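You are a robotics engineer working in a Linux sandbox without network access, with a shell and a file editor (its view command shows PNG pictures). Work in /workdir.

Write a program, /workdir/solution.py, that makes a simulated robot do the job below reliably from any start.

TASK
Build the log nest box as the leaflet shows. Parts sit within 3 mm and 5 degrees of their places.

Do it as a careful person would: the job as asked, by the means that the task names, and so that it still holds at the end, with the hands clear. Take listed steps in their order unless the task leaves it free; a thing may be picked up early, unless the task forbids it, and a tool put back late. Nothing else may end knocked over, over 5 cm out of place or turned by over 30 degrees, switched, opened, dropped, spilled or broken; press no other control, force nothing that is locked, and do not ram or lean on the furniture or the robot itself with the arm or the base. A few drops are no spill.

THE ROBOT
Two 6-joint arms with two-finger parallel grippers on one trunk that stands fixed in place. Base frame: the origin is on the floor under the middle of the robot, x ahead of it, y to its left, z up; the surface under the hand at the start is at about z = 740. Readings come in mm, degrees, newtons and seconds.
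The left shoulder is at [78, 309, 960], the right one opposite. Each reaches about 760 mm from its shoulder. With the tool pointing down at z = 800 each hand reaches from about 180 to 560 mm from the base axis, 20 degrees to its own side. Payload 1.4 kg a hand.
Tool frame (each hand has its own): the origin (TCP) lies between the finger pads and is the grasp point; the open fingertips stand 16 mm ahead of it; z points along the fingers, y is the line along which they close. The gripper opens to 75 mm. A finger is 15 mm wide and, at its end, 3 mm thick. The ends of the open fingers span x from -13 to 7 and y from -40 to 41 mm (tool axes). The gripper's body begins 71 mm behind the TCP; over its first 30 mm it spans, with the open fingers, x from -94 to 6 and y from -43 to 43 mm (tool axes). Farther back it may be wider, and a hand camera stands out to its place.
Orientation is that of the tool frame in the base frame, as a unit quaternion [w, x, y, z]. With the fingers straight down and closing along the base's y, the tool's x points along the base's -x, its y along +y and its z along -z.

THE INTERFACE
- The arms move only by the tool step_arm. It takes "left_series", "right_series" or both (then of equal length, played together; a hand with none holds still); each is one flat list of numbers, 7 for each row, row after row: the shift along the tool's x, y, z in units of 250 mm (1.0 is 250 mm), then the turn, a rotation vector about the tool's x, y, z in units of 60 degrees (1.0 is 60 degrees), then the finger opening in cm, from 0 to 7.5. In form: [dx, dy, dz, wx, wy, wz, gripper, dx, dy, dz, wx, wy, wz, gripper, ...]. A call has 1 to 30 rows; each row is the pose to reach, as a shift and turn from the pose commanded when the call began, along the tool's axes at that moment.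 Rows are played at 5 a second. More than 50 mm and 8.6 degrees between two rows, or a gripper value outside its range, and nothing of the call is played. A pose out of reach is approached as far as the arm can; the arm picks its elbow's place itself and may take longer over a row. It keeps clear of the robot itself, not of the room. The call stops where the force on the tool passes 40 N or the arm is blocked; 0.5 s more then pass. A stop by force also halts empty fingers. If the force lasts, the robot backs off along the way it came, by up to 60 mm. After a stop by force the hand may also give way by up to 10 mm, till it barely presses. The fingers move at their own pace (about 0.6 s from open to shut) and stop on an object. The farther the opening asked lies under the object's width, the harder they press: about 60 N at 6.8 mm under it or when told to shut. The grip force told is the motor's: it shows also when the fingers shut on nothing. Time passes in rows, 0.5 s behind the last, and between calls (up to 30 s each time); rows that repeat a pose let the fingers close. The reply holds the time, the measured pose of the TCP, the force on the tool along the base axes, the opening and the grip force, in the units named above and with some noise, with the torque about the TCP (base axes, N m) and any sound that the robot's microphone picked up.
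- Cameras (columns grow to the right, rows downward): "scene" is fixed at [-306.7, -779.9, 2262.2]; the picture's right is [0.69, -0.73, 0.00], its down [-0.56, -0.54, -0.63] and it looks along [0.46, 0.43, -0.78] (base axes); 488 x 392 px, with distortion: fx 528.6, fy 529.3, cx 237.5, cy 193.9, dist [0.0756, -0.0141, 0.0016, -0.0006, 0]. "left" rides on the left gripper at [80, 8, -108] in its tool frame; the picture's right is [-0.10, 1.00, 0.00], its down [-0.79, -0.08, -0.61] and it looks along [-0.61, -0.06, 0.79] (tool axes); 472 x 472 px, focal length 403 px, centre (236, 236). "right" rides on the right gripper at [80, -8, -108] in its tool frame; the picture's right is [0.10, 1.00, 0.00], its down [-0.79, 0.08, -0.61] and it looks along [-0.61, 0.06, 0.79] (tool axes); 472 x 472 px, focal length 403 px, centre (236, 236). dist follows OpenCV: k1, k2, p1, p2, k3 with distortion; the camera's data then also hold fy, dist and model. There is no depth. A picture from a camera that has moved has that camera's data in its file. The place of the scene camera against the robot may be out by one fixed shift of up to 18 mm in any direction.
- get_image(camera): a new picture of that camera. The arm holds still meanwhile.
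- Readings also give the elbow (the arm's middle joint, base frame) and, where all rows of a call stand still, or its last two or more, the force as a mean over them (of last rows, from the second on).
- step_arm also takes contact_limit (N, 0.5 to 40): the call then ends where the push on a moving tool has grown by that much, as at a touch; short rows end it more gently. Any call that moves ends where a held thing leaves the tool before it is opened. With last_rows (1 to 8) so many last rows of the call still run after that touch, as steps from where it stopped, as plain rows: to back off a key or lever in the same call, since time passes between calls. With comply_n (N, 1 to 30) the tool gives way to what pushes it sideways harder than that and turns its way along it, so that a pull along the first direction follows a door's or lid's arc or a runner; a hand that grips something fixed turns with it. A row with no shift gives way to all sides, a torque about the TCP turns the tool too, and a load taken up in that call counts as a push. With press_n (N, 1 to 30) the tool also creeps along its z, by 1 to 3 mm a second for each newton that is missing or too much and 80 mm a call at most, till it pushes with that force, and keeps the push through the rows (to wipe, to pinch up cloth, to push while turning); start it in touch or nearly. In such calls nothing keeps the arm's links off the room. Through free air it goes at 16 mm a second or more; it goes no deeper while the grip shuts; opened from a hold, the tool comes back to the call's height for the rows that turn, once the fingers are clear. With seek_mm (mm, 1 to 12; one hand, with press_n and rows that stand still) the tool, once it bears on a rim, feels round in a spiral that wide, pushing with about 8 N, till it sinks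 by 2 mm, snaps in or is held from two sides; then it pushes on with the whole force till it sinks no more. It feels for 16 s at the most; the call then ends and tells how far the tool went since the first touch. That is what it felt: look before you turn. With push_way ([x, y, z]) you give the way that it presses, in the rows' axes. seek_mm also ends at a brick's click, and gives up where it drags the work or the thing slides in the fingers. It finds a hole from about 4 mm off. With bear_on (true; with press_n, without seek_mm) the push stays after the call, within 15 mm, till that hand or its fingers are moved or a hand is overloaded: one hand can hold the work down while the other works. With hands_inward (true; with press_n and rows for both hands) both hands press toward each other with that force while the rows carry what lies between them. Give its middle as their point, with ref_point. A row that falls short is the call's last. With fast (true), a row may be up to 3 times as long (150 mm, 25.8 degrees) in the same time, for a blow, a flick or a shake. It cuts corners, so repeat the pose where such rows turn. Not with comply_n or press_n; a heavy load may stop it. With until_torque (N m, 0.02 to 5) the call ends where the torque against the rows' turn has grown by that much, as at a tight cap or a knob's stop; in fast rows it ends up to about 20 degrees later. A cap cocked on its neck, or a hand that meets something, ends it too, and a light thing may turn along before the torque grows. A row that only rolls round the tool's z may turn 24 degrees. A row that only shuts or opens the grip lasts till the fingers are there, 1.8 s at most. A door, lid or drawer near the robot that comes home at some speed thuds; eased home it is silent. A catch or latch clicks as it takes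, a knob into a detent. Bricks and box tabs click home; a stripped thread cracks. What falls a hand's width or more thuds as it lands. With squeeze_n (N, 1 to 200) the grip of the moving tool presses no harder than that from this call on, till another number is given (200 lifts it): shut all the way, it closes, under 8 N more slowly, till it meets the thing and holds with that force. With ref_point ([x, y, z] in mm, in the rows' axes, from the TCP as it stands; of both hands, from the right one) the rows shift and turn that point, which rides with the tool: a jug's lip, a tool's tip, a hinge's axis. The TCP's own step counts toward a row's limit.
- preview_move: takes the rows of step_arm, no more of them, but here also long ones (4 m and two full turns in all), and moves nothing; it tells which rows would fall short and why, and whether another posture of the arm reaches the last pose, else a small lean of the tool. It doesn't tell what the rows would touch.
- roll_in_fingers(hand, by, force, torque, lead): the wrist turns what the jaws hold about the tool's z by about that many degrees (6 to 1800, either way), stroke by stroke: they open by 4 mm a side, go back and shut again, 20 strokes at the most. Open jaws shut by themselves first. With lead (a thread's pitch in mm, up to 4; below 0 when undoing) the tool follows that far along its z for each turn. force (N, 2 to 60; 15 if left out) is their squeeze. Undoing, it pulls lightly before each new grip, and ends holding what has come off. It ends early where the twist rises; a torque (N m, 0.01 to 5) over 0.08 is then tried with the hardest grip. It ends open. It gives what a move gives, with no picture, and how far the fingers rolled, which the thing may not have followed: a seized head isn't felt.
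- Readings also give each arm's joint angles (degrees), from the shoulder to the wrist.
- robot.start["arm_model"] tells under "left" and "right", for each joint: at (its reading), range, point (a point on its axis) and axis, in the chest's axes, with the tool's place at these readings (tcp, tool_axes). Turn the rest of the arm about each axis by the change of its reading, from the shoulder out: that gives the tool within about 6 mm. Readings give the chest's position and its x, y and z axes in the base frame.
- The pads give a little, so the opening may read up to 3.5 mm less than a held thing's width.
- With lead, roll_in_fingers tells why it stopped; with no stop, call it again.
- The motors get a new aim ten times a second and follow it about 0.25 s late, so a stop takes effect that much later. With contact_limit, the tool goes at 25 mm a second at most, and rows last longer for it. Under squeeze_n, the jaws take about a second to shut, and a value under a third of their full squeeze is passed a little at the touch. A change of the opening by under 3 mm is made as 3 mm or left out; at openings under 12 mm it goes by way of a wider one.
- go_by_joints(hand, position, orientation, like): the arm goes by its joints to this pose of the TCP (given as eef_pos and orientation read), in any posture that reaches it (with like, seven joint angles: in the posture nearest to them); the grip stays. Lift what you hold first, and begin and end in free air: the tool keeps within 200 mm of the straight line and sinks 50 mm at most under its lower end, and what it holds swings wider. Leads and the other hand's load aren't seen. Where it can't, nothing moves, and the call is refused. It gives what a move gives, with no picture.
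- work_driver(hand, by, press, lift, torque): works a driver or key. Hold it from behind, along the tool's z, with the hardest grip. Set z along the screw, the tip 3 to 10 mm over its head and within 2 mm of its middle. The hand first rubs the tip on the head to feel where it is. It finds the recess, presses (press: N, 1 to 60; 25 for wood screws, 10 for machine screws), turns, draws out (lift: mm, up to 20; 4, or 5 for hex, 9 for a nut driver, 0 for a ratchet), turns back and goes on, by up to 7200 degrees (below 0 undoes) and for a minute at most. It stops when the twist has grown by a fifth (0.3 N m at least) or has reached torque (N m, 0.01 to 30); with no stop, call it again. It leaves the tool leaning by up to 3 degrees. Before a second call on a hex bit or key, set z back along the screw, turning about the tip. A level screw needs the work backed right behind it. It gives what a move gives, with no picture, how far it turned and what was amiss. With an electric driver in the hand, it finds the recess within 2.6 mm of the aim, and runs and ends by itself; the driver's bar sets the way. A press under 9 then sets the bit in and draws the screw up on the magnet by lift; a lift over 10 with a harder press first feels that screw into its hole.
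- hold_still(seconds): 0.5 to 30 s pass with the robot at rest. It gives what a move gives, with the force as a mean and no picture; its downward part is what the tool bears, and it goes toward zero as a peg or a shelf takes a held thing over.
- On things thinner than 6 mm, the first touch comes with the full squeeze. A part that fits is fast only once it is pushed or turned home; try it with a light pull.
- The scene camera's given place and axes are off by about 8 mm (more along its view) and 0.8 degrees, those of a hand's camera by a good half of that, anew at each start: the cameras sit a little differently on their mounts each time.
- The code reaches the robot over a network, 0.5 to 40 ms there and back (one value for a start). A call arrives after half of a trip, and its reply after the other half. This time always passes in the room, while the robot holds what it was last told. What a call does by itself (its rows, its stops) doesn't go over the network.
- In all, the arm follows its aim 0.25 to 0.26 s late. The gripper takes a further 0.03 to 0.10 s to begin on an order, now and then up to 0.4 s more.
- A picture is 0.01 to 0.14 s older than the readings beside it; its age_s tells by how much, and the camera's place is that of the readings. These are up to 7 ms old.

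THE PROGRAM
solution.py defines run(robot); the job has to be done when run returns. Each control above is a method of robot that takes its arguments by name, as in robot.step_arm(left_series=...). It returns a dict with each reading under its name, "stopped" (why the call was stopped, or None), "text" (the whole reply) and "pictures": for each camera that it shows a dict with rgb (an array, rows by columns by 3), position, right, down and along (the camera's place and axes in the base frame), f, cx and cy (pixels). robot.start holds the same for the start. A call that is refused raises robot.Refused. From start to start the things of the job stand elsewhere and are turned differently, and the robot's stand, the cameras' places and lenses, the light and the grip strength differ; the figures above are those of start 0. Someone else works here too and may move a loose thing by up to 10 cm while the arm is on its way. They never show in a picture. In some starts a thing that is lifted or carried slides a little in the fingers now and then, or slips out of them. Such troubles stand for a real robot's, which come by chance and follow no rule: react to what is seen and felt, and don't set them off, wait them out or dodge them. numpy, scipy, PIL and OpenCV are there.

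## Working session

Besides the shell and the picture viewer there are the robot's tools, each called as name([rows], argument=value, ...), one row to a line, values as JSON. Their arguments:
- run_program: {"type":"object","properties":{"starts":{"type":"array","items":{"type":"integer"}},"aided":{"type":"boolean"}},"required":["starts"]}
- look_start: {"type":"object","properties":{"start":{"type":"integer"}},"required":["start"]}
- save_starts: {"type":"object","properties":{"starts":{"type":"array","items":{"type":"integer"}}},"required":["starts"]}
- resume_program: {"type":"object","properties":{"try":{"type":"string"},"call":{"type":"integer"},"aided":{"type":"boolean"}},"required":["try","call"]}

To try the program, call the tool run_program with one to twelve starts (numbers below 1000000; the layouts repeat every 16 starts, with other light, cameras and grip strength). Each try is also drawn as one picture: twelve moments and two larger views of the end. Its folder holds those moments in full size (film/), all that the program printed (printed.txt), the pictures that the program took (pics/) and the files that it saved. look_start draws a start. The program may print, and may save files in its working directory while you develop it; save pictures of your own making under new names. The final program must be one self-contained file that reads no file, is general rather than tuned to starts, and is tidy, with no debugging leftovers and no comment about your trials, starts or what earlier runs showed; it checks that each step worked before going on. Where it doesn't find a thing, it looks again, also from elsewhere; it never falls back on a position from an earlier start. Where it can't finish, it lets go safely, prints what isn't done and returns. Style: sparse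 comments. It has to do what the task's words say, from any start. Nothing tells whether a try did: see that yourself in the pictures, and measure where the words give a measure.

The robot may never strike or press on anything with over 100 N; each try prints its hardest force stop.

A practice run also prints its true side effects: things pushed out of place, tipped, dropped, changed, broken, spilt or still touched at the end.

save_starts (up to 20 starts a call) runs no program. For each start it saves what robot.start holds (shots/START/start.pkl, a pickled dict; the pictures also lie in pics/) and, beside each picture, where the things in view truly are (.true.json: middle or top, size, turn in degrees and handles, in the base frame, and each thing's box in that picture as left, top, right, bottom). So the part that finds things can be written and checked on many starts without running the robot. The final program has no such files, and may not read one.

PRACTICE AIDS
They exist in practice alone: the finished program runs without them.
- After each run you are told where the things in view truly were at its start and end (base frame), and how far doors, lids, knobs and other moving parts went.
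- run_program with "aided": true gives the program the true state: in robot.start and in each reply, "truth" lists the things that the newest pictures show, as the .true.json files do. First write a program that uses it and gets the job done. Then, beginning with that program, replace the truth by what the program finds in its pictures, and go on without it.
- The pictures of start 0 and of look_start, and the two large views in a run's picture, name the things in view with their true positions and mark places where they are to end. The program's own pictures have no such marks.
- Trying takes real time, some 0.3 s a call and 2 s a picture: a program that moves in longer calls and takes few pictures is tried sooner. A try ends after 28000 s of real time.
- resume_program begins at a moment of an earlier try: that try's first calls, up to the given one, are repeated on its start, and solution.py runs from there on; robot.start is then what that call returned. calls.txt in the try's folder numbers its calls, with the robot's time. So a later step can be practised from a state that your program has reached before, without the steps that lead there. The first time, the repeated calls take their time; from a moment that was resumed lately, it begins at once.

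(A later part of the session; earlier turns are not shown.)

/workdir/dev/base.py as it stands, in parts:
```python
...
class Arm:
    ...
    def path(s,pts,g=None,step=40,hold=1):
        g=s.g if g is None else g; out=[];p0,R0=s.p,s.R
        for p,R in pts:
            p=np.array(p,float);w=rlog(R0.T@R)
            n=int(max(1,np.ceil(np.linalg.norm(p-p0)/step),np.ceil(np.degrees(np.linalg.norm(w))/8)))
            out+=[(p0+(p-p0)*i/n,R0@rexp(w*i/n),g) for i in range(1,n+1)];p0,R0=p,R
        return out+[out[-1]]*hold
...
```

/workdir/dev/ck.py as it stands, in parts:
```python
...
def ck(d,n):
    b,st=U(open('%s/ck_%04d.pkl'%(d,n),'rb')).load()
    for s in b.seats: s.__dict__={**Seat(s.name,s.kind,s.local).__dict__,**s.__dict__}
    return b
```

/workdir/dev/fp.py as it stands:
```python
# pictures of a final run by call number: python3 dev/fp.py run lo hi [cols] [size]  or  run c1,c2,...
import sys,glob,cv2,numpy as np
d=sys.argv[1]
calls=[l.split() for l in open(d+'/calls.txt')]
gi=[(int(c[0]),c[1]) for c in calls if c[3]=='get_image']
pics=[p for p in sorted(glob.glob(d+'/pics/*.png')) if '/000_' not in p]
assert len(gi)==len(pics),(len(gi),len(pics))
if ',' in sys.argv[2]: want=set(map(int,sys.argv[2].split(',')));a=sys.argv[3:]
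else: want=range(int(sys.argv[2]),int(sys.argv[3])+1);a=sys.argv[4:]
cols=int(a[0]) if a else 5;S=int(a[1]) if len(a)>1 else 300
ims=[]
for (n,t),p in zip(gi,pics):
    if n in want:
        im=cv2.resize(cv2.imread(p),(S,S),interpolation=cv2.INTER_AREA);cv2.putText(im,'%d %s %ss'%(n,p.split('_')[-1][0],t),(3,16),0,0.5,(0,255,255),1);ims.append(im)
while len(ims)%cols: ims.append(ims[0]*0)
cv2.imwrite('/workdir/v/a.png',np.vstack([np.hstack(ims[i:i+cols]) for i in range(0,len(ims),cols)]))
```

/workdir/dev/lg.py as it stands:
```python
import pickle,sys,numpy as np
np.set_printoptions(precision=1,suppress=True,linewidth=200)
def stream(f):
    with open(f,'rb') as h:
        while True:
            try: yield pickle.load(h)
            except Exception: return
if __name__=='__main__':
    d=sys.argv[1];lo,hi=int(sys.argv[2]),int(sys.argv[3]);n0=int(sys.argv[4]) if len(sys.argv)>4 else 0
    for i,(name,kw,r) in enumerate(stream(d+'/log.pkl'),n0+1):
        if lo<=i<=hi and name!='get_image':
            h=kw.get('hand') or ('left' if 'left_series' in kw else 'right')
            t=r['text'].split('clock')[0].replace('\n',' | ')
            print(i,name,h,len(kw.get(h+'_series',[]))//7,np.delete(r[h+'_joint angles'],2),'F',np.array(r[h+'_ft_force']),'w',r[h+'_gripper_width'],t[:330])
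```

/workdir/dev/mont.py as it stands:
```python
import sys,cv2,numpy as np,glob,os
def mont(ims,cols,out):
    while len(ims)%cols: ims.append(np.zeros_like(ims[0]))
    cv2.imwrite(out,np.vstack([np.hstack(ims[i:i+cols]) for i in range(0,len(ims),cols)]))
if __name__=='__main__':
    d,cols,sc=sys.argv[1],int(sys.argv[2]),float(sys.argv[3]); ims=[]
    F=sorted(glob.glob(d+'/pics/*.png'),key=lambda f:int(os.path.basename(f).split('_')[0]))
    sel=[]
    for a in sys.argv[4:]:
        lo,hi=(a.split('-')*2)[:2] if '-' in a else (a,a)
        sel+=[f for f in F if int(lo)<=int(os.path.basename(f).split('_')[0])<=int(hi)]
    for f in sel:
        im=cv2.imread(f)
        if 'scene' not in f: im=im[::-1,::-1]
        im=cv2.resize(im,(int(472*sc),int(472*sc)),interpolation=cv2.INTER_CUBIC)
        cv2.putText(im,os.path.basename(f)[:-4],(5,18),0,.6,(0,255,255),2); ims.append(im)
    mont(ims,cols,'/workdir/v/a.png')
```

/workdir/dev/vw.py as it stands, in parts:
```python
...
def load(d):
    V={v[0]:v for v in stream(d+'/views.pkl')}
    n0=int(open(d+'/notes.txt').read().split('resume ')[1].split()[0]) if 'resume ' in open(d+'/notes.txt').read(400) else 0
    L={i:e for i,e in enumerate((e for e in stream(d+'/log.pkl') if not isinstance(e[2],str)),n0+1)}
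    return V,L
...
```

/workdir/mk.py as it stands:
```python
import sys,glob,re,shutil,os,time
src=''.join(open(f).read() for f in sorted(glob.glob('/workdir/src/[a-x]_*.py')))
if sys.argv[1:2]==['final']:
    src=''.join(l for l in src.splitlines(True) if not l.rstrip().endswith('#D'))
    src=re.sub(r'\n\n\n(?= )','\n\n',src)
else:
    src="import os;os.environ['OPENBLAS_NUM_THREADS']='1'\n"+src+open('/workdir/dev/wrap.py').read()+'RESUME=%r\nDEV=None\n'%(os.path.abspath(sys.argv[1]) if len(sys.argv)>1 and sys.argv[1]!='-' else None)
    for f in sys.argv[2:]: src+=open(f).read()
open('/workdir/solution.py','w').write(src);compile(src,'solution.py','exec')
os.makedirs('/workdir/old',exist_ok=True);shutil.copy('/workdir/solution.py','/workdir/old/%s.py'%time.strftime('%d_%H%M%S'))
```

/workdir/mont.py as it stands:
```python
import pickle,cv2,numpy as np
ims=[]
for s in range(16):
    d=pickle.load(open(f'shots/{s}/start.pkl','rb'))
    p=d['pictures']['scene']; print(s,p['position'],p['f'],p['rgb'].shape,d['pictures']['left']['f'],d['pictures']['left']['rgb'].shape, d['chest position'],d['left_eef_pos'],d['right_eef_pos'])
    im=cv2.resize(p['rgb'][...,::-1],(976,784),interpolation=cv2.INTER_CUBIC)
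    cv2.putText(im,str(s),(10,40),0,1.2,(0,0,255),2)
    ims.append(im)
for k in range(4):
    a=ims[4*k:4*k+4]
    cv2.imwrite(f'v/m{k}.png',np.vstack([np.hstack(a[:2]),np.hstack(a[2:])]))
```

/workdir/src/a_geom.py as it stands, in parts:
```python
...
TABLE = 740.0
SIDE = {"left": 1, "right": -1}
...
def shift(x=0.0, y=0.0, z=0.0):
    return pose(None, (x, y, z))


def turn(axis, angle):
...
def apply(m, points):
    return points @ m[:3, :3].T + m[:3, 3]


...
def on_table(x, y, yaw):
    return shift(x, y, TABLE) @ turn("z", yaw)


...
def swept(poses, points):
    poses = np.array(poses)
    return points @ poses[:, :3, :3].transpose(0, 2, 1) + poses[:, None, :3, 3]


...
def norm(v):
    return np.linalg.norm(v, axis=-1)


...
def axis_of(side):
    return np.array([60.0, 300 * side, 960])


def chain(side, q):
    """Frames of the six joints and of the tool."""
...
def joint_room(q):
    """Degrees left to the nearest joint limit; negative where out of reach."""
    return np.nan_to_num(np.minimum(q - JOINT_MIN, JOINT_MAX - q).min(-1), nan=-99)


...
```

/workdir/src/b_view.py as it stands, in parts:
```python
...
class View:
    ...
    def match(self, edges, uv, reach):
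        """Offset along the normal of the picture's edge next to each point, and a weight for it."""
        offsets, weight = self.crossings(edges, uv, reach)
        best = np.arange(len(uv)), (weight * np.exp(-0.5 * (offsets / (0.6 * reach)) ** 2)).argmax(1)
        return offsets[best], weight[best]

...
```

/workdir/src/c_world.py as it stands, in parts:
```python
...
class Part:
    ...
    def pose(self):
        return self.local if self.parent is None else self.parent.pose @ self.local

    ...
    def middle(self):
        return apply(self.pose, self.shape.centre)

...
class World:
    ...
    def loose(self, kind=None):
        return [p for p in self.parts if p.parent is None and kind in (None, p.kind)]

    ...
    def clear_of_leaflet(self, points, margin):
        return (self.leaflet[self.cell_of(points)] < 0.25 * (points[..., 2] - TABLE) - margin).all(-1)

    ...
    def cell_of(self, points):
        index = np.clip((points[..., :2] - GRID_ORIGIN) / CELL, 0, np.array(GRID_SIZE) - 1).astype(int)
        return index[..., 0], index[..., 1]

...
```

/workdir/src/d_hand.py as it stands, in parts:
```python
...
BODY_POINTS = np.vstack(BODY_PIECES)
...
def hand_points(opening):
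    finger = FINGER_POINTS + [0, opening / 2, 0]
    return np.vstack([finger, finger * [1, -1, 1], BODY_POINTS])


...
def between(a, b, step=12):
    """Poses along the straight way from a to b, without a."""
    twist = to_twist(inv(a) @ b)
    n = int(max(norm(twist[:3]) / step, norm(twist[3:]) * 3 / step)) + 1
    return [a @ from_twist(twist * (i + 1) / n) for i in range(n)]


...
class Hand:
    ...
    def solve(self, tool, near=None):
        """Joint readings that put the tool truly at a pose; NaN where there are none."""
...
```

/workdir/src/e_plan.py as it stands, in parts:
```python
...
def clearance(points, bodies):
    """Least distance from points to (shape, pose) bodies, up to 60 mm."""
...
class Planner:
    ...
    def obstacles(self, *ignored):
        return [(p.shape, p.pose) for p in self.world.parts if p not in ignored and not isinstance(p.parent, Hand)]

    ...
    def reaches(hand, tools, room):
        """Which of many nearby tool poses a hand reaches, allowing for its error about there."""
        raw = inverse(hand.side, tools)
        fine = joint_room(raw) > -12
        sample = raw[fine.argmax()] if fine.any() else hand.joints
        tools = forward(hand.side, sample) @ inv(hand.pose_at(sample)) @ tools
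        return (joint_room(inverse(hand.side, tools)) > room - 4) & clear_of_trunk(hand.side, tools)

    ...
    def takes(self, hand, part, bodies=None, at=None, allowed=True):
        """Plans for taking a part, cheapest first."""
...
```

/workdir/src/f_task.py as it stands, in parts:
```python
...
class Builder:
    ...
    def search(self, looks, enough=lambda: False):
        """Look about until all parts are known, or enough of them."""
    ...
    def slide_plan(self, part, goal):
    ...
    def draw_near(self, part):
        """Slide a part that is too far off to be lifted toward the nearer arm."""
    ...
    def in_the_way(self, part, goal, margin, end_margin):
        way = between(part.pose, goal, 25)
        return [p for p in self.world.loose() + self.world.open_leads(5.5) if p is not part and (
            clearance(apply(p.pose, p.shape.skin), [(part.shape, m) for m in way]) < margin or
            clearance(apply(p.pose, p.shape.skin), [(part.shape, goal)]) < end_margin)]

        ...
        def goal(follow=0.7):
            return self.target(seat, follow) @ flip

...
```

View /workdir/v/a.png

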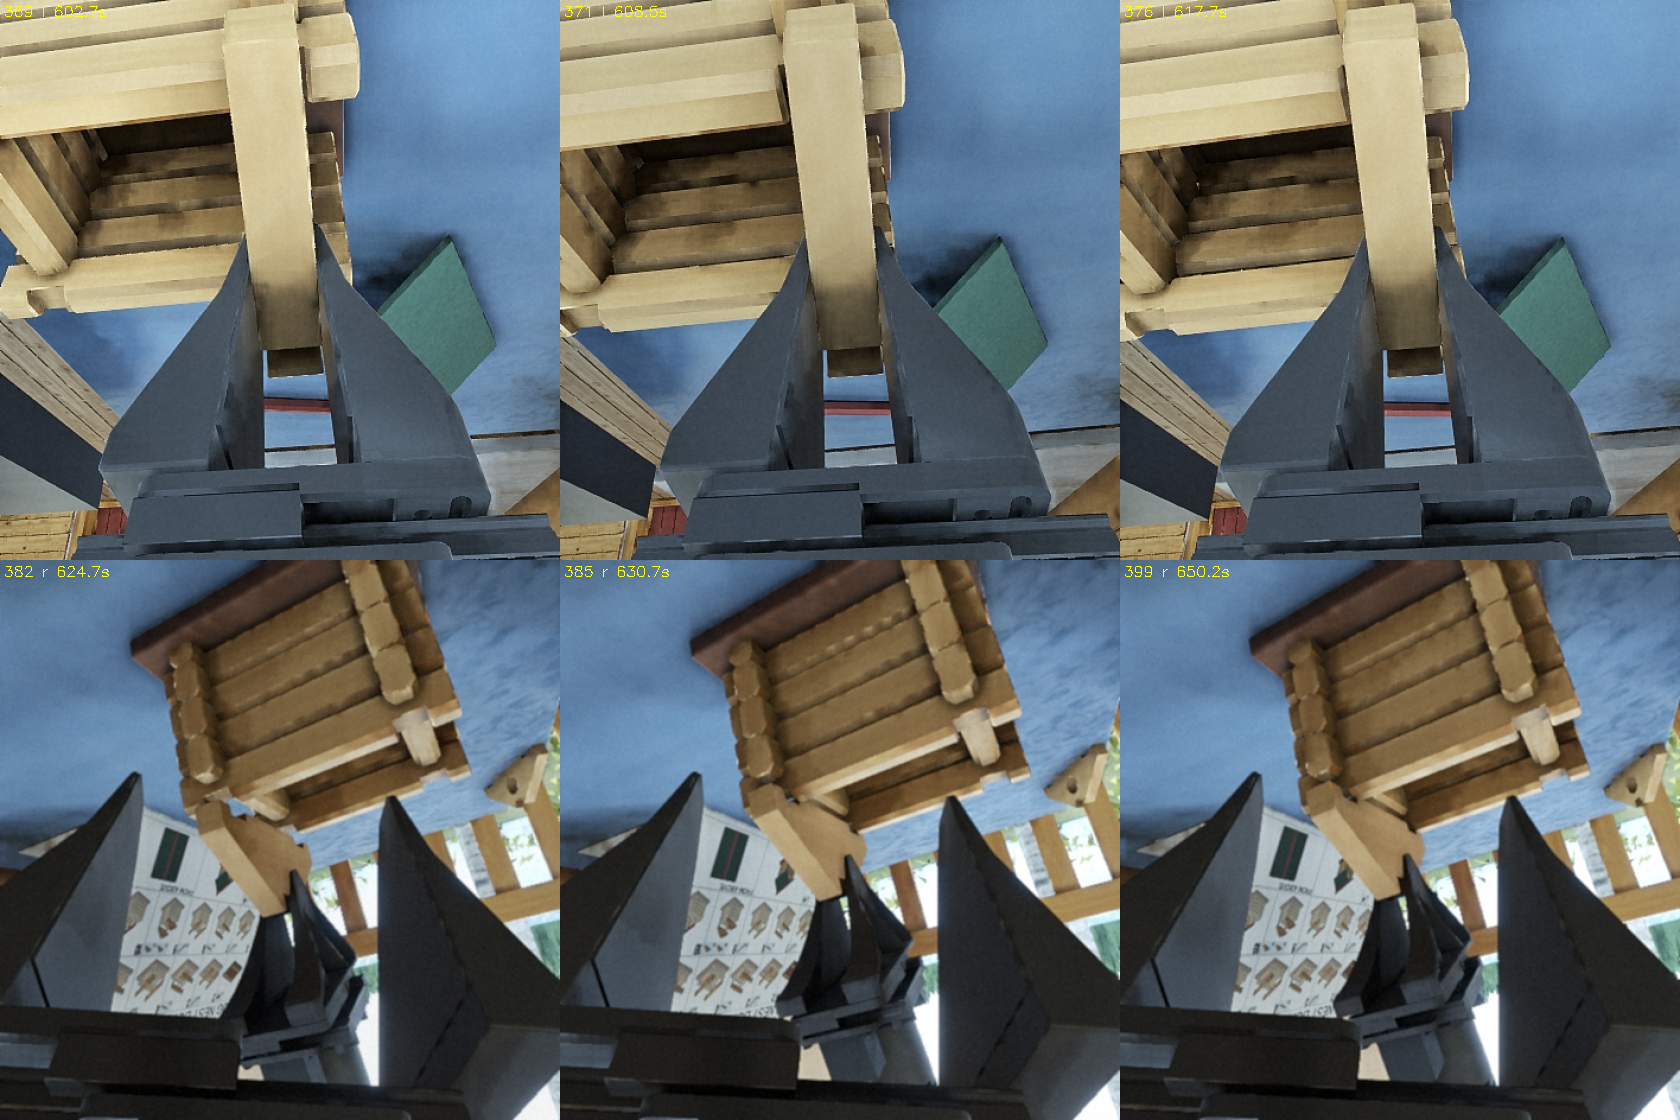

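```bash
cd /workdir && awk '$1>255' runs/020_start100/calls.txt | awk '{printf "%s:%d%s ",$1,$2,substr($4,1,2)} END{print ""}' | cut -c1-3000; python3 dev/fp.py runs/020_start100 270 317 5 300
```

```text
256:438st 257:438ge 258:440st 259:441st 260:442st 261:444st 262:444ge 263:450st 264:450ge 265:452st 266:452ge 267:458st 268:458ge 269:460st 270:461st 271:461ge 272:465st 273:471st 274:471ge 275:473st 276:474st 277:475st 278:476st 279:476st 280:477st 281:478st 282:480st 283:480ge 284:484st 285:484ge 286:486st 287:487st 288:488st 289:488st 290:489st 291:490st 292:492st 293:492ge 294:496st 295:496ge 296:498st 297:499st 298:500st 299:500ge 300:504st 301:504ge 302:506st 303:507st 304:508st 305:508ge 306:513st 307:513ge 308:516st 309:516ge 310:522st 311:522ge 312:524st 313:525st 314:525ge 315:530st 316:530ge 317:563st 
```

View /workdir/v/a.png

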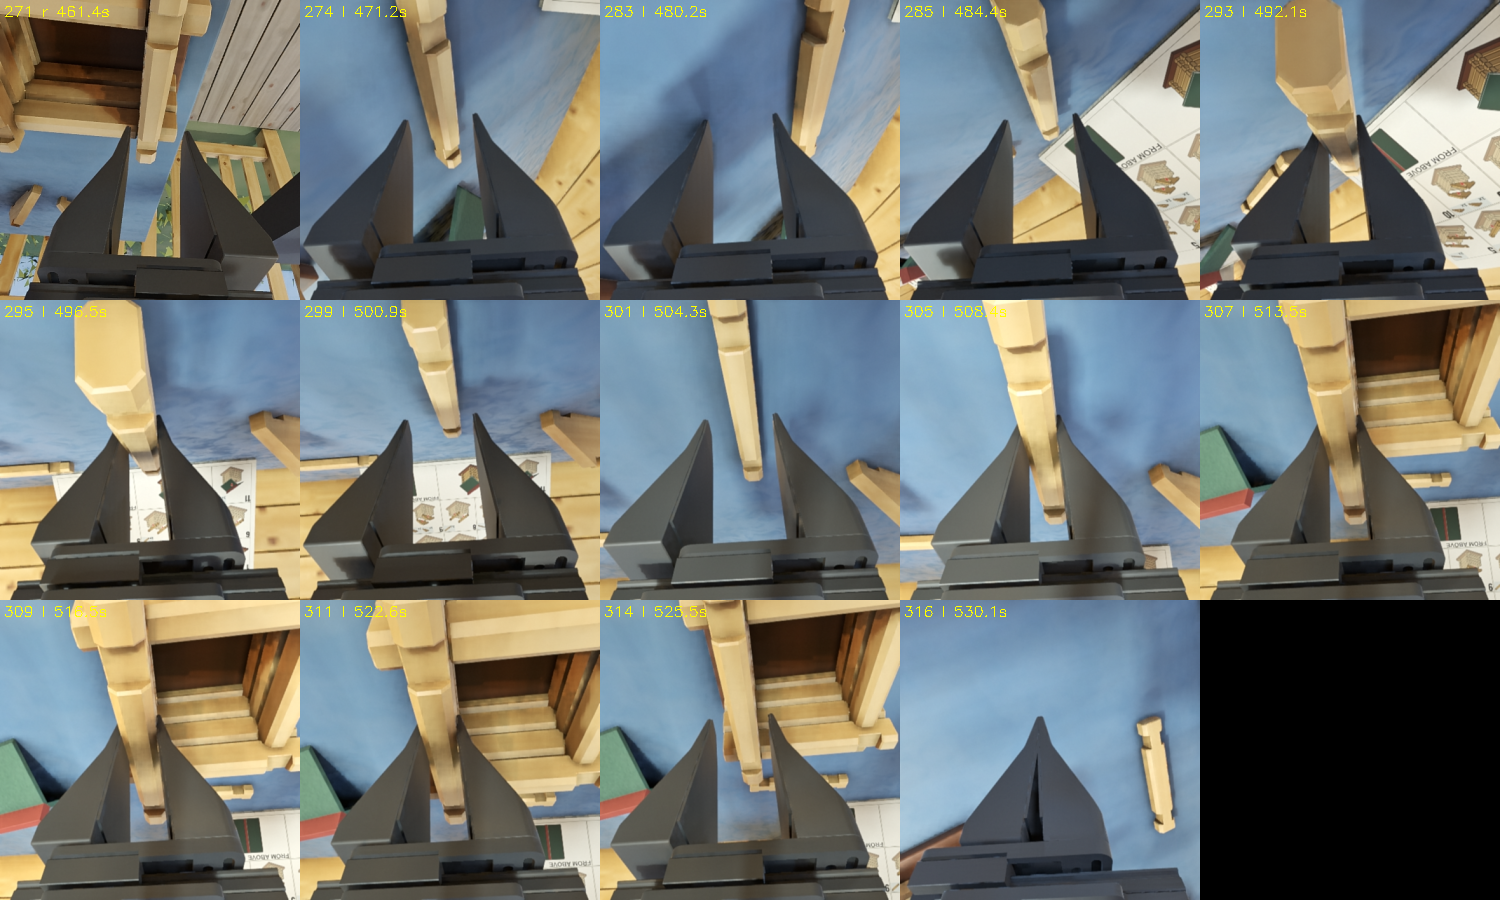

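```bash
cd /workdir && cat dev/ck.py dev/vw.py | head -60; grep -h "pinch width" runs/01[6789]*/notes.txt | awk '$6!=0' | awk '{t=$6<0?-$6:$6; n[t]++; if($4<12||$4>31) f[t]++} END{for(t in n) print t,n[t],f[t]+0}' | sort -n; grep -c "slid" runs/01[679]*/notes.txt | tr '\n' ' ' | sed 's/runs\///g;s/\/notes.txt//g'
```

```text
import sys;sys.path.insert(0,'/workdir/dev')
from pre import *
def ck(d,n):
    b,st=U(open('%s/ck_%04d.pkl'%(d,n),'rb')).load()
    for s in b.seats: s.__dict__={**Seat(s.name,s.kind,s.local).__dict__,**s.__dict__}
    return b
# python3 dev/vw.py run cols scale call call ... [crop=x0,y0,x1,y1] [raw]
import sys;sys.path.insert(0,'/workdir/dev')
from lib import *
from lg import stream
def load(d):
    V={v[0]:v for v in stream(d+'/views.pkl')}
    n0=int(open(d+'/notes.txt').read().split('resume ')[1].split()[0]) if 'resume ' in open(d+'/notes.txt').read(400) else 0
    L={i:e for i,e in enumerate((e for e in stream(d+'/log.pkl') if not isinstance(e[2],str)),n0+1)}
    return V,L
def mkview(V,L,n):
    _,h,eye,q,parts=V[n][:5];pic=dict(L[n][2]['pictures'][h]);pic['rgb']=cv2.imdecode(pic['rgb'],1)
    k=max(i for i in L if i<n and h+'_gripper_width' in L[i][2]) if any(i<n for i in L) else None
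    cam=Camera(SIDE[h]);v=View(pic,cam,L[k][2][h+'_gripper_width'] if k else 75);v.eye=eye
    w=World();w.parts=[Part(k,m,f) for k,m,f,_,_ in parts]
    return v,w,q,h
if __name__=='__main__':
    d,cols,sc=sys.argv[1],int(sys.argv[2]),float(sys.argv[3]);V,L=load(d);ims=[];crop=None;raw='raw' in sys.argv;both='both' in sys.argv
    for a in sys.argv[4:]:
        if a.startswith('crop='): crop=[int(int(x)*sc) for x in a[5:].split(',')]
    for a in sys.argv[4:]:
        if not a[0].isdigit(): continue
        lo,hi=map(int,(a.split('-')*2)[:2] if '-' in a else (a,a))
        for n in [n for n in V if lo<=n<=hi]:
            v,w,q,h=mkview(V,L,n)
            for r in ([True,False] if both else [raw]):
                im=overlay(v,World() if r else w,v.eye,sc)
                if crop: im=np.ascontiguousarray(im[crop[1]:crop[3],crop[0]:crop[2]])
                cv2.putText(im,'%d %s q%.2f'%(n,h[0],q),(5,18),0,.55,(0,255,255),2);ims.append(im)
    mont(ims,cols,'/workdir/v/a.png')
8 24 1
15 20 0
22 11 0
28 6 1
34 9 3
40 10 2
46 6 3
016_start16:1 016_start17:2 016_start18:1 016_start19:1 016_start20:2 016_start21:1 016_start23:1 016_start24:2 016_start25:1 016_start31:1 017_start22:1 017_start26:1 017_start27:1 017_start28:2 017_start29:4 017_start30:1 017_start32:1 017_start36:2 017_start39:5 017_start40:2 017_start47:1 017_start55:1 019_start64:1 019_start65:1 019_start66:1 019_start67:1 019_start69:1 019_start70:1 019_start71:1 019_start73:1 019_start74:1 019_start76:2 019_start78:1 019_start79:1 
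```

```bash
cd /workdir && cat > dev/att.py <<'EOF'
# seating attempts per part in dev runs
import sys,re,collections
C=collections.defaultdict(collections.Counter)
for d in sys.argv[1:]:
    cur=None;n=0
    for l in open(d+'/notes.txt'):
        m=re.match(r'(\d+) --- (.*) plans [1-9]',l)
        if m: cur=m.group(2);n=0;c=m.group(1)
        if ' down [' in l: n+=1
        if ' released ' in l:
            C[re.sub(r' \d','',cur)][n]+=1
            if n>=3: print(d[5:],c,cur,n)
for k,v in C.items(): print(k,sorted(v.items()))
EOF
python3 dev/att.py runs/01[5679]*
```

```text
015_start10 313 plain gable 3
015_start11 399 ridge log 3
015_start8 349 long log 7 3
016_start16 159 long log 4 5
016_start19 200 short log 4 5
016_start20 74 long log 2 3
016_start21 175 short log 3 3
016_start31 137 long log 3 3
017_start26 322 plain gable 3
019_start70 442 long log 6 5
019_start70 587 short log 3 5
019_start79 473 plain gable 3
long log [(1, 284), (2, 27), (3, 3), (5, 2)]
short log [(1, 222), (2, 15), (3, 1), (5, 2)]
plain gable [(1, 20), (2, 7), (3, 3)]
holed gable [(1, 25), (2, 5)]
ridge log [(1, 24), (2, 5), (3, 1)]
roof [(1, 31)]
```

```bash
cd /workdir && for d in runs/01[6789]*; do grep -H "pinch width" $d/notes.txt | awk '{t=$6<0?-$6:$6; if(t>=28) print}' | sed 's/runs\///;s/\/notes.txt//' | while read l; do n=$(echo $l | cut -d: -f2 | cut -d' ' -f1); prev=$(awk -v n=$n '$1<=n && ($2=="approach")' $d/notes.txt | tail -1 | cut -d' ' -f3); mi=$(awk -v n=$n '$1<=n && ($2=="at")' $d/notes.txt | tail -1 | cut -d' ' -f4-); re=$(awk -v n=$n '$1<=n && ($2=="relocate")' $d/notes.txt | tail -1 | grep -o '\[.*\]'); echo "$l $prev $mi $re"; done; done | tr -s ' '; sed -n '/^322 ---/,/released/p' runs/017_start26/notes.txt | cut -c1-170;  sed -n '/^473 ---/,/released/p' runs/019_start79/notes.txt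 | cut -c1-170
```

```text
016_start16:347 pinch width 16.5 tilt 40 pitch 15 long [-0.7 -2.6 0.9 0.4 0.2 0.1] [755.8 245. 753.8]
016_start16:381 pinch width 0.0 tilt 46 pitch 15 gable [-1. -3.1 3.4 0.4 0.1 -0.2] [737.8 493.4 772.2]
016_start16:395 pinch width 0.0 tilt -46 pitch 15 gable [-0.1 3. 0. -0.3 -0. 0. ] [748.8 488.4 772.2]
016_start16:403 pinch width 16.8 tilt 46 pitch 27 gable [-0.1 -1.6 0.2 0.3 0. -0.3] [761.9 497.2 772.2]
016_start20:292 pinch width 16.6 tilt 40 pitch 21 long [ 0.5 -1.2 1.7 0. 0.1 0.1] [716.4 62.3 753.9]
016_start23:94 pinch width 0.0 tilt 40 pitch 27 gable [-1.1 2.5 0.4 -0.2 -0.1 0. ] [743.6 100.1 772.2]
016_start23:134 pinch width 0.0 tilt -34 pitch 33 long [-1.4 2.6 0.3 -0.8 0.3 0.2] [669.2 104.7 749. ]
016_start23:338 pinch width 17.1 tilt -28 pitch 8 long [ 0.1 0. 1.8 0. 0.3 -0.1] [639.8 139.1 753.9]
016_start23:367 pinch width 16.8 tilt 28 pitch 15 long [-0.2 -2.9 -0.2 0.3 -0. -0.1] [686.5 106.6 749.1]
016_start23:379 pinch width 0.0 tilt 28 pitch 15 long [ 0.8 -0.9 2.3 -0. 0.3 -0.1] [686.8 105.3 749. ]
016_start23:390 pinch width 0.0 tilt 34 pitch 27 long [ 1.8 -3.2 2.7 0.3 0.5 -0.1] [710.7 102.3 749. ]
016_start23:399 pinch width 0.0 tilt 34 pitch 21 long [-0.7 -1.7 -0.2 0.5 0.3 -0.3] [719.2 102.6 749. ]
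016_start23:419 pinch width 0.0 tilt 40 pitch 15 long [ 0.1 -4.5 4.5 0.4 0.1 -0.2] [735.8 102.3 749. ]
016_start25:291 pinch width 17.0 tilt -28 pitch 15 short [-0.7 -0.5 1.1 0. -0.3 0. ] [189. 164.3 753.9]
016_start31:310 pinch width 16.6 tilt 34 pitch 15 long [-0.2 -4.5 2.2 0.7 -0.1 -0.1] [717.9 325. 754. ]
016_start31:341 pinch width 16.6 tilt 34 pitch 27 long [-1.6 -3.2 -0.2 0.8 0.1 -0.4] [719.6 115.2 753.7]
017_start26:121 pinch width 17.2 tilt -28 pitch 21 short [ 1.3 1.7 1.1 -0.5 0.1 0.2] [651.5 -16.7 754. ]
017_start27:348 pinch width 23.8 tilt 28 pitch 15 long [-0.8 0.7 1.3 0.2 0.2 0. ] [691.6 240.2 753.8]
017_start32:303 pinch width 25.0 tilt 40 pitch 21 long [ 0.8 -3.8 2.3 0.7 -0.1 -0.1] [755. 244.9 753.9]
017_start32:338 pinch width 17.5 tilt 46 pitch 15 gable [-0.6 -4.6 2.1 0.6 -0.1 0. ] [737.7 492.3 772.2]
017_start36:296 pinch width 25.1 tilt 40 pitch 27 long [-0.5 0.1 1.9 -0.3 0.1 0.1] [717.1 62.7 753.9]
017_start39:382 pinch width 24.5 tilt 34 pitch 15 long [ 0. -4.5 3.3 0.4 0.2 0. ] [696.9 104.4 753.9]
017_start39:419 pinch width 17.3 tilt 46 pitch 27 gable [ 1.9 -3.9 1.3 0.3 0.4 -0.3] [744.4 101.2 772.1]
017_start47:303 pinch width 16.8 tilt 34 pitch 15 long [-1.5 -2.9 2.4 0.6 -0.4 0.2] [718.4 323.2 754. ]
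017_start47:336 pinch width 25.2 tilt 40 pitch 15 long [-1.2 -3. 3.2 0.8 0.1 -0. ] [721.1 113.3 753.8]
017_start55:377 pinch width 25.0 tilt 34 pitch 15 long [ 0. -4.8 2.8 0.7 0.1 -0. ] [699.6 101.9 754. ]
017_start55:420 pinch width 0.0 tilt 46 pitch 27 gable [ 2.8 -7. 2.3 0.7 0.5 -0. ] [745.6 100.8 772.2]
018_start55:421 pinch width 17.3 tilt 40 pitch 33 gable [-1.9 3.1 -0.9 -0.7 -0.2 0.1] [745.6 100.8 772.2]
019_start64:296 pinch width 25.2 tilt 40 pitch 21 long [-0.3 -4.3 3.7 0.6 0. -0. ] [754.8 245.8 753.9]
019_start79:412 pinch width 24.3 tilt 34 pitch 15 long [-0.1 -2.4 1.9 0.3 0.3 -0.1] [718.9 322.2 753.9]
019_start79:445 pinch width 25.4 tilt 40 pitch 15 long [-1.6 -3.9 3. 0.7 0.3 0.2] [720.9 112.2 753.8]
322 --- plain gable plans 1 ('left', array([593.3, 395.6, 772.2]), 2.1)
324 approach gable miss [-5.2  0.2  1.3  0.3 -0.3  0.6] seen 109 q 0.99 0.99
326 approach gable miss [ 0.3 -0.4 -2.1  0.   0.3 -0. ] seen 97 q 0.99 0.99
327 at grasp [-1.4  1.1 -1.2 -0.5 -0.   0. ]
328 pinch width 17.5 tilt 0 pitch 39
330 in hand [-0.2 -0.  -0.6  0.  -0.3 -0. ] seen 95 q 0.99 w 17.5
332 hover [ 2.3  1.4 26.9  2.3  1.9 29.7] roll 0.8 q 0.91/0.93 95 None
334 above [ 0.2  1.1 16.7  0.2  1.3 17.4] roll 0.2 q 0.90/0.86 83 None
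335 felt [-2.8 -2.2  8.6 -2.8 -1.7  7.4] roll -1.1 q 0.90/0.86 83 None
336 follow gable 0.59 0.64 [-0.1  0.  -0.1  0.  -0.2 -0. ] [ 0.   0.  -0.3  0.   0.5  0. ]
336 down [-1.5 -2.8  8.2 -1.5 -2.3  7.3] roll -1.1 q 0.87/0.88 77 None
339 above [ 0.9  1.7 20.2  0.9  1.7 20.1] roll 0.1 q 0.90/0.93 82 None
340 felt [-1.9 -3.1  7.5 -1.9 -2.9  6.7] roll -1.2 q 0.90/0.93 82 None
341 down [-0.9 -3.6  7.5 -0.9 -2.8  7.2] roll -1.4 q 0.89/0.92 77 None
344 follow gable 0.67 0.75 [ 1.3 -0.1  0.1  0.1  0.3  0. ] [ 1.5 -0.2  0.   0.1  0.9 -0.1]
347 above [-1.2 -0.8 20.3 -1.2 -0.5 20.3] roll -0.2 q 0.87/0.97 72 W 0.98
348 felt [-2.4 -0.3  0.5 -2.4  0.   0.1] roll -0.5 q 0.87/0.97 72 W 0.98
350 follow gable 0.62 0.66 [ 1.3 -0.9  0.3 -0.   0.1  0.1] [ 0.7 -0.3  0.8 -0.1  0.4 -0.1]
350 down [-1.1 -1.   0.7 -1.1 -0.4  0.2] roll -0.6 q 0.87/0.95 58 W 0.96
354 follow gable 0.69 0.73 [ 0.2 -0.6  0.3 -0.4  0.1  0.3] [ 1.1 -1.4  0.1 -0.2 -0.   0.4]
354 released [-0.1 -1.2  0.2 -0.1 -0.9  0.1] roll -0.2 q 0.97/0.97 87 W 0.95
473 --- plain gable plans 1 ('left', array([628.9, 512.1, 772.1]), 2.3)
475 approach gable miss [-0.2 -0.9 -0.7  0.1 -0.1  0.3] seen 94 q 1.00 1.00
476 at grasp [ 4.5  3.2  3.1 -0.4  0.5 -0.2]
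477 at grasp [ 2.7  3.1  2.3 -0.2  0.5 -0.2]
478 pinch width 17.6 tilt 0 pitch 39
480 in hand [-0.1  0.  -0.2  0.1  0.5 -0.2] seen 82 q 0.90 w 17.6
483 hover [-2.5  1.4 33.2 -2.5  2.  32.5] roll -0.3 q 0.88/0.86 76 None
485 above [-1.7 -2.  16.4 -1.7 -1.9 15.5] roll -0.5 q 0.86/0.86 69 None
486 felt [3.1 1.5 4.7 3.1 1.4 6.2] roll 0.6 q 0.86/0.86 69 None
487 down [-0.1  0.3  4.9 -0.1  1.8  6.5] roll 0.6 q 0.87/0.85 68 None
490 above [-0.   0.5 21.4 -0.   0.6 21.5] roll 0.4 q 0.85/0.93 75 None
491 felt [1.1 3.9 5.7 1.1 3.7 6.9] roll 1.5 q 0.85/0.93 75 None
492 follow gable 0.46 0.52 [ 0.1  0.  -0.1  0.   0.2 -0. ] [ 1.4  0.  -0.3 -0.1 -0.3 -0. ]
492 down [2.9 3.8 5.3 2.9 3.8 7.5] roll 1.3 q 0.86/0.91 69 None
495 follow gable 0.68 0.74 [-3.2  0.9  0.8  0.1  0.6 -0.2] [-3.2  0.9  0.9  0.5  0.6 -0.4]
497 follow gable 0.50 0.54 [ 0.8 -0.5 -0.8 -0.2  0.3  0.5] [ 1.1 -0.2 -0.9 -0.   0.2  0.7]
498 above [-0.7  1.9 19.4 -0.7  2.9 18.6] roll 0.3 q 0.86/0.99 80 W 0.93
501 above [-0.6 -2.  18.2 -0.6 -2.1 17.5] roll -0.3 q 0.87/0.95 83 W 0.93
502 felt [ 0.3 -1.7  0.2  0.3 -2.   0.4] roll 0.6 q 0.87/0.95 83 W 0.93
504 down [-0.3 -0.   0.6 -0.3 -0.2  0.4] roll 0.8 q 0.82/0.97 68 W 0.90
507 follow gable 0.61 0.66 [-0.  -0.4  0.   0.6 -0.1 -0.2] [ 1.  -1.1  0.3 -0.  -1.5 -0.5]
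508 follow gable 0.66 0.71 [-0.1  0.3 -0.3  0.1  0.9 -0.1] [-0.5  1.1 -0.7  0.1  1.3 -0.2]
508 released [-0.6  1.1  0.  -0.6  0.2 -0.1] roll 0.7 q 0.89/0.93 85 W 0.90
```

```bash
cd /workdir && python3 mk.py && ls runs/017_start36/ck_* | tr '\n' ' ' | sed 's/runs\/017_start36\///g'; cat > /tmp/t.py <<'EOF'
import sys;sys.path.insert(0,'/workdir/dev')
from ck import *
import glob
n=max(int(p[-8:-4]) for p in glob.glob('runs/017_start36/ck_*') if int(p[-8:-4])<292)
b=ck('runs/017_start36',n);b.dropped=None;b.planner.daring=0
w=b.world
print([(p.kind,p.middle.round()) for p in w.loose()], [s.name for s in b.seats if s.part is None][:1])
log=max(w.loose('long'),key=lambda p:p.middle[0])
log.roll=90;log.local=on_table(739,70,88)@log.rest;log.shunned=[]
b.slide=lambda plan:('slide',plan.hand.name,plan.tilt,plan.opening,plan.goal[:2,3])
print('walls',b.draw_near(log))
g=log.grasps
for h in b.hands:
    r=b.planner.reaches(h,log.pose@g.tool,5);print(h.name,'reach',r.sum(),sorted(set(zip(g.tilt[r],g.opening[r].round()))))
    print(' takes',[(p.tilt,p.opening) for p in b.planner.takes(h,log)][:5])
    print(' takes free',[(p.tilt,p.opening) for p in b.planner.takes(h,log,bodies=[])][:5])
print('inland',w.inland[w.cell_of(apply(log.pose,log.shape.corners))].min())
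keep=list(w.parts)
w.parts=[p for p in w.parts if not p.seat]
print('no walls',b.draw_near(log))
EOF
python3 /tmp/t.py
```

```text
ck_0019.pkl ck_0058.pkl ck_0073.pkl ck_0088.pkl ck_0110.pkl ck_0132.pkl ck_0148.pkl ck_0164.pkl ck_0187.pkl ck_0203.pkl ck_0218.pkl ck_0235.pkl ck_0250.pkl ck_0270.pkl ck_0286.pkl ck_0304.pkl ck_0319.pkl ck_0335.pkl ck_0350.pkl ck_0367.pkl ck_0392.pkl ck_0409.pkl ck_0416.pkl ck_0445.pkl [('floor', array([452.,  44., 755.])), ('long', array([717.,  63., 754.])), ('ridge', array([ 477., -376.,  749.])), ('long', array([727., 267., 754.])), ('gable', array([492., 494., 772.])), ('gable', array([629., 465., 772.])), ('roof', array([ 683., -261.,  782.]))] ['long log 7']
walls None
left reach 32 [(np.int64(-64), np.float64(0.0)), (np.int64(52), np.float64(0.0)), (np.int64(58), np.float64(0.0)), (np.int64(64), np.float64(0.0))]
 takes []
 takes free [(np.int64(58), np.float64(0.0)), (np.int64(58), np.float64(0.0)), (np.int64(58), np.float64(0.0)), (np.int64(-64), np.float64(0.0))]
right reach 0 []
 takes []
 takes free []
inland 255.75195
no walls None
```

```bash
cd /workdir && cat >> /tmp/t.py <<'EOF'
w.parts=keep
h=b.hands[0];r=np.flatnonzero(b.planner.reaches(h,log.pose@g.tool,5))
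bodies=b.planner.obstacles(log)
def why(i,bodies):
    tool=log.pose@g.tool[i];away=tool@shift(z=-52)
    ends=np.array([h.solve(tool),h.solve(away)])
    points,elbow,wrist=swept([away,*between(away,tool,18)],hand_points(0)),*chain(h.side,ends[0])[2:4]
    body=points[:,-len(BODY_POINTS):]
    return g.tilt[i],tool[:3,2].round(2),joint_room(ends).round(),round(clearance(points,bodies)),round(clearance(body,bodies)),round(clearance(np.linspace(elbow[:3,3],wrist[:3,3],9),bodies)),round(body[...,2].min()-TABLE),w.clear_of_leaflet(body,0).all()
for i in r[:32:2]: print(why(i,bodies))
print('no walls/others')
w.parts=[p for p in keep if not p.seat and (p is log or p.kind!='long')]
print(b.draw_near(log))
w.parts=[p for p in keep if (p is log or p.kind!='long' or p.seat)]
print('walls, no other log',b.draw_near(log))
inward = min(((axis_of(side) - log.middle) * [1, 1, 0] for side in SIDE.values()), key=norm)
w.parts=[p for p in keep if not p.seat and (p is log or p.kind!='long')]
for distance, swerve in itertools.product((190, 140, 90, 45), (0, 20, -20, 45, -45)):
    goal = shift(*apply(turn("z", swerve), inward) * distance / norm(inward)) @ log.pose
    print(distance,swerve,[p.kind for p in b.in_the_way(log,goal,12,40)],b.slide_plan(log,goal) is not None,end='; ')
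EOF
python3 /tmp/t.py | tail -21 | sed 's/np.int64//g;s/np.True_/T/;s/array//g'
```

```text
no walls None
((58), ([ 0.74, -0.48, -0.47]), ([ 3., 32.]), 0, 3, 60, 12, T)
((58), ([ 0.69, -0.57, -0.44]), ([ 3., 31.]), -2, -1, 60, 10, T)
((64), ([ 0.83, -0.39, -0.41]), ([ 4., 33.]), -7, -7, 29, 7, T)
((64), ([ 0.78, -0.48, -0.39]), ([ 8., 32.]), -4, 3, 38, 6, T)
((58), ([ 0.81, -0.29, -0.51]), ([ 9., 32.]), 1, 16, 60, 15, T)
((64), ([ 0.83, -0.39, -0.41]), ([12., 32.]), -4, -3, 40, 7, T)
((64), ([ 0.68, -0.65, -0.34]), ([ 7., 30.]), -8, -4, 58, 2, T)
((58), ([ 0.74, -0.48, -0.47]), ([14., 29.]), 3, 19, 60, 12, T)
((58), ([ 0.69, -0.57, -0.44]), ([13., 28.]), 4, 22, 60, 10, T)
((-64), ([ 0.89,  0.11, -0.43]), ([ 9., 13.]), -7, -7, 43, 10, T)
((-64), ([ 0.9 , -0.03, -0.44]), ([11., 15.]), -5, -5, 56, 11, T)
((64), ([ 0.83, -0.39, -0.41]), ([21., 30.]), -1, 16, 60, 7, T)
((64), ([ 0.78, -0.48, -0.39]), ([22., 29.]), -1, 19, 60, 6, T)
((64), ([ 0.61, -0.73, -0.31]), ([ 0., 29.]), -8, -8, 60, -2, T)
((64), ([ 0.68, -0.65, -0.34]), ([18., 27.]), 1, 23, 60, 2, T)
((58), ([ 0.57, -0.73, -0.37]), ([ 1., 26.]), 5, 27, 60, -3, T)
no walls/others
('slide', 'left', (58), np.float64(0.0), ([592.41, 115.4 ]))
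walls, no other log ('slide', 'left', (58), np.float64(0.0), ([592.41, 115.4 ]))
190 0 ['floor'] True; 190 20 ['floor'] False; 190 -20 ['floor'] False; 190 45 ['floor'] False; 190 -45 [] False; 140 0 [] True; 140 20 ['floor'] False; 140 -20 [] False; 140 45 [] False; 140 -45 [] False; 90 0 [] True; 90 20 [] True; 90 -20 [] False; 90 45 [] False; 90 -45 [] False; 45 0 [] True; 45 20 [] True; 45 -20 [] False; 45 45 [] False; 45 -45 [] False; 
```

```bash
cd /workdir && cat > /tmp/t2.py <<'EOF'
import sys;sys.path.insert(0,'/workdir/dev')
from ck import *
import time
b=ck('runs/017_start36',319);b.dropped=None;b.planner.daring=0
w=b.world
print([(p.kind,p.middle.round()) for p in w.loose()], [s.name for s in b.seats if s.part is None][:1])
log=max(w.loose('long'),key=lambda p:p.middle[0])
b.slide=lambda plan:('slide',plan.hand.name,int(plan.tilt),plan.opening,plan.goal[:2,3].round())
for x,y,yaw in [(730,70,88),(739,70,88),(745,70,88),(755,70,88),(770,70,88),(785,70,88),(739,70,80),(739,70,100),(739,70,60),(739,70,120),(739,30,88)]:
  for roll in (90,0):
    log.roll=roll;log.local=on_table(x,y,yaw)@log.rest;log.shunned=[]
    t=time.time();print(x,y,yaw,roll,b.draw_near(log),'%.1f'%(time.time()-t))
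EOF
python3 /tmp/t2.py | sed 's/np.float64//g;s/array//g'
```

```text
[('floor', ([451.,  43., 755.])), ('ridge', ([ 477., -377.,  749.])), ('long', ([726., 267., 754.])), ('gable', ([491., 494., 772.])), ('gable', ([628., 465., 772.])), ('roof', ([ 683., -261.,  782.]))] ['long log 8']
730 70 88 90 ('slide', 'left', 52, (0.0), ([631., 100.])) 0.1
730 70 88 0 ('slide', 'left', 46, (35.78365106798837), ([647., 241.])) 0.0
739 70 88 90 ('slide', 'left', 58, (0.0), ([592., 115.])) 0.0
739 70 88 0 ('slide', 'left', 46, (35.78365106798837), ([655., 240.])) 0.0
745 70 88 90 ('slide', 'left', 58, (0.0), ([598., 115.])) 0.0
745 70 88 0 ('slide', 'left', 46, (35.78365106798837), ([660., 240.])) 0.0
755 70 88 90 None 0.2
755 70 88 0 None 0.2
770 70 88 90 None 0.2
770 70 88 0 None 0.2
785 70 88 90 None 0.2
785 70 88 0 None 0.1
739 70 80 90 None 0.2
739 70 80 0 ('slide', 'left', 46, (35.78365106798837), ([630., 158.])) 0.1
739 70 100 90 ('slide', 'left', 46, (0.0), ([680.,  67.])) 0.7
739 70 100 0 ('slide', 'left', 40, (36.053384222677906), ([591., 189.])) 0.0
739 70 60 90 None 0.3
739 70 60 0 None 0.5
739 70 120 90 ('slide', 'left', 34, (0.0), ([687.,  43.])) 0.4
739 70 120 0 ('slide', 'left', 34, (36.11654303084776), ([655., 240.])) 0.2
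739 30 88 90 None 0.4
739 30 88 0 None 0.5
```

```bash
cd /workdir && cat dev/lib.py | head -50; cat dev/pre.py | head -30; cat runs/020_start110/pics/000_left.json; python3 - <<'EOF'
import re,glob,collections
C=collections.defaultdict(list)
for d in glob.glob('/workdir/runs/01[5679]*'):
    n=0;first=None
    for l in open(d+'/notes.txt'):
        m=re.match(r'(\d+) --- (.*) plans [1-9]',l)
        if m: cur=re.sub(r' \d','',m.group(2)).split()[-1 if 'gable' in l else 0];n=0
        m=re.search(r'pitch (\d+)',l)
        if m: p=int(m.group(1))
        if ' down [' in l: n+=1
        if ' released ' in l: C[cur,p].append(n)
for k in sorted(C): print(k,len(C[k]),'%.2f'%(sum(x>1 for x in C[k])/len(C[k])))
EOF
```

```text
import os;os.environ['OPENBLAS_NUM_THREADS']='1'
import pickle,time,json,sys,glob
for f in sorted(glob.glob('/workdir/src/[a-x]_*.py')): exec(compile(open(f).read(),f,'exec'))
np.set_printoptions(precision=2,suppress=True,linewidth=200)
from mont import mont
def note(*a): print(*a)
def truth(s):
    T={}
    for c in ['scene','left','right']:
        for t in json.load(open(f'/workdir/shots/{s}/pics/000_{c}.true.json'))['things']:
            n={'nest box floor':'floor','long log':'long','short log':'short','holed gable':'gable','plain gable':'gable'}[t['name']]
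            T[tuple(t['centre'])]=(n,np.array([*t['centre'][:2],t['yaw']],float),t['name'])
    return list(T.values())
def overlay(view,world,eye,sc=1,text=''):
    im=cv2.resize(view.rgb[...,::-1].astype(np.uint8),None,fx=sc,fy=sc,interpolation=cv2.INTER_CUBIC)
    P=[p for p in world.parts if World.in_sight(view,p)]
    if P:
        e=view.edges([(p.shape,inv(eye)@p.pose) for p in P],range(len(P)),4 if sc==1 else 3)
        col=dict(long=(0,0,255),short=(255,0,255),gable=(0,140,0),ridge=(0,255,255),floor=(255,255,0),roof=(255,255,255))
        for u,b in zip(e.uv,e.body): cv2.circle(im,tuple(np.round(((u+.5)*sc-.5)*8).astype(int)),5,(0,0,0) if P[b].roll else col[P[b].kind],-1,cv2.LINE_AA,3)
    im=np.ascontiguousarray(im[::-1,::-1]);cv2.putText(im,text,(5,18),0,.55,(0,255,255),2);return im
# re-run single looks: python3 dev/pre.py run calls.. [show] [cols=4] [sc=1]
import sys;sys.path.insert(0,'/workdir/dev')
from lib import *
import lib,zlib,io
Camera.cast=property(lambda s:s.__dict__['cast'] if 'cast' in s.__dict__ else s.cast_sum/s.cast_weight,lambda s,v:s.__dict__.__setitem__('cast',v))
class U(pickle.Unpickler):
    def persistent_load(s,i): return None if i=='robot' else SHAPES[i[6:]] if i.startswith('shape:') else getattr(lib,i[6:])
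def pre(d,n):
    h,pic=U(io.BytesIO(zlib.decompress(open('%s/pre/%04d.z'%(d,n),'rb').read()))).load();pic['rgb']=cv2.imdecode(pic['rgb'],1)
    w=h.world;stale='inland' not in w.__dict__;w.__dict__={**World().__dict__,**w.__dict__}
    if stale:
        v=View(pic,h.camera,h.opening);v.eye=h.pose@h.camera.mount;w.note_table(v,np.ones(v.colour.shape,bool))
    for p in w.parts+w.leads:
        old='play' not in p.__dict__;p.__dict__={**Part(p.kind,p.local,90*p.__dict__.get('fallen',0)).__dict__,**p.__dict__}
        if old and p.parent is h: p.play=np.diag([5,.3,4,1,5,.7])**2
        if old and isinstance(p.parent,Part) and p.seat is None: p.play=np.diag([4,4,6,6,3,2.])**2
    return h,pic
def calls(d,args):
    N=sorted(int(f[:4]) for f in os.listdir(d+'/pre'))
    for a in args:
        if a[0].isdigit():
            lo,hi=map(int,(a.split('-')*2)[:2] if '-' in a else (a,a));yield from (n for n in N if lo<=n<=hi)
if __name__=='__main__':
    d=sys.argv[1];ims=[];opt=dict(a.split('=') for a in sys.argv if '=' in a)
    for n in calls(d,sys.argv[2:]):
        h,pic=pre(d,n);w=h.world;lib.note=lambda *a:print('   ',*a);P={p:p.local for p in w.parts};t0=h.pose;t=time.time()
        h.look(pic);v=h.view
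        print(n,'t %.1f q %.2f'%(time.time()-t,v.quality),'tool',to_twist(inv(t0)@h.pose).round(1),*['%s %s q%.2f'%(p.kind,to_twist(inv(P[p])@p.local).round(1),p.quality) for p in w.parts if p in P and p.play is not None],
              *['+%s%s'%(p.kind,p.middle[:2].round()) for p in w.parts if p not in P],*['-%s%s'%(p.kind,p.middle[:2].round()) for p in P if p not in w.parts])
        ims.append(overlay(v,w,v.eye,float(opt.get('sc',1)),'%d q%.2f'%(n,v.quality)))
{"position": [160.5, 493.7, 1097.4], "right": [0.0929, 0.9956, 0.0139], "down": [0.789, -0.0821, 0.6089], "along": [0.6073, -0.0456, -0.7931], "f": 402.7, "cx": 236.0, "cy": 236.0, "age_s": 0.089}('gable', 8) 3 0.33
('gable', 15) 36 0.17
('gable', 21) 3 0.00
('gable', 27) 11 0.36
('gable', 33) 4 0.25
('gable', 39) 3 1.00
('long', 0) 9 0.00
('long', 8) 3 0.00
('long', 15) 271 0.11
('long', 21) 20 0.00
('long', 27) 8 0.00
('long', 33) 5 0.20
('ridge', 15) 17 0.29
('ridge', 21) 8 0.12
('ridge', 27) 5 0.00
('roof', 15) 10 0.00
('roof', 21) 3 0.00
('roof', 27) 8 0.00
('roof', 33) 4 0.00
('roof', 39) 2 0.00
('roof', 45) 4 0.00
('short', 0) 8 0.00
('short', 8) 4 0.25
('short', 10) 7 0.14
('short', 15) 166 0.07
('short', 21) 26 0.04
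('short', 27) 12 0.17
('short', 33) 15 0.07
('short', 39) 2 0.00
```

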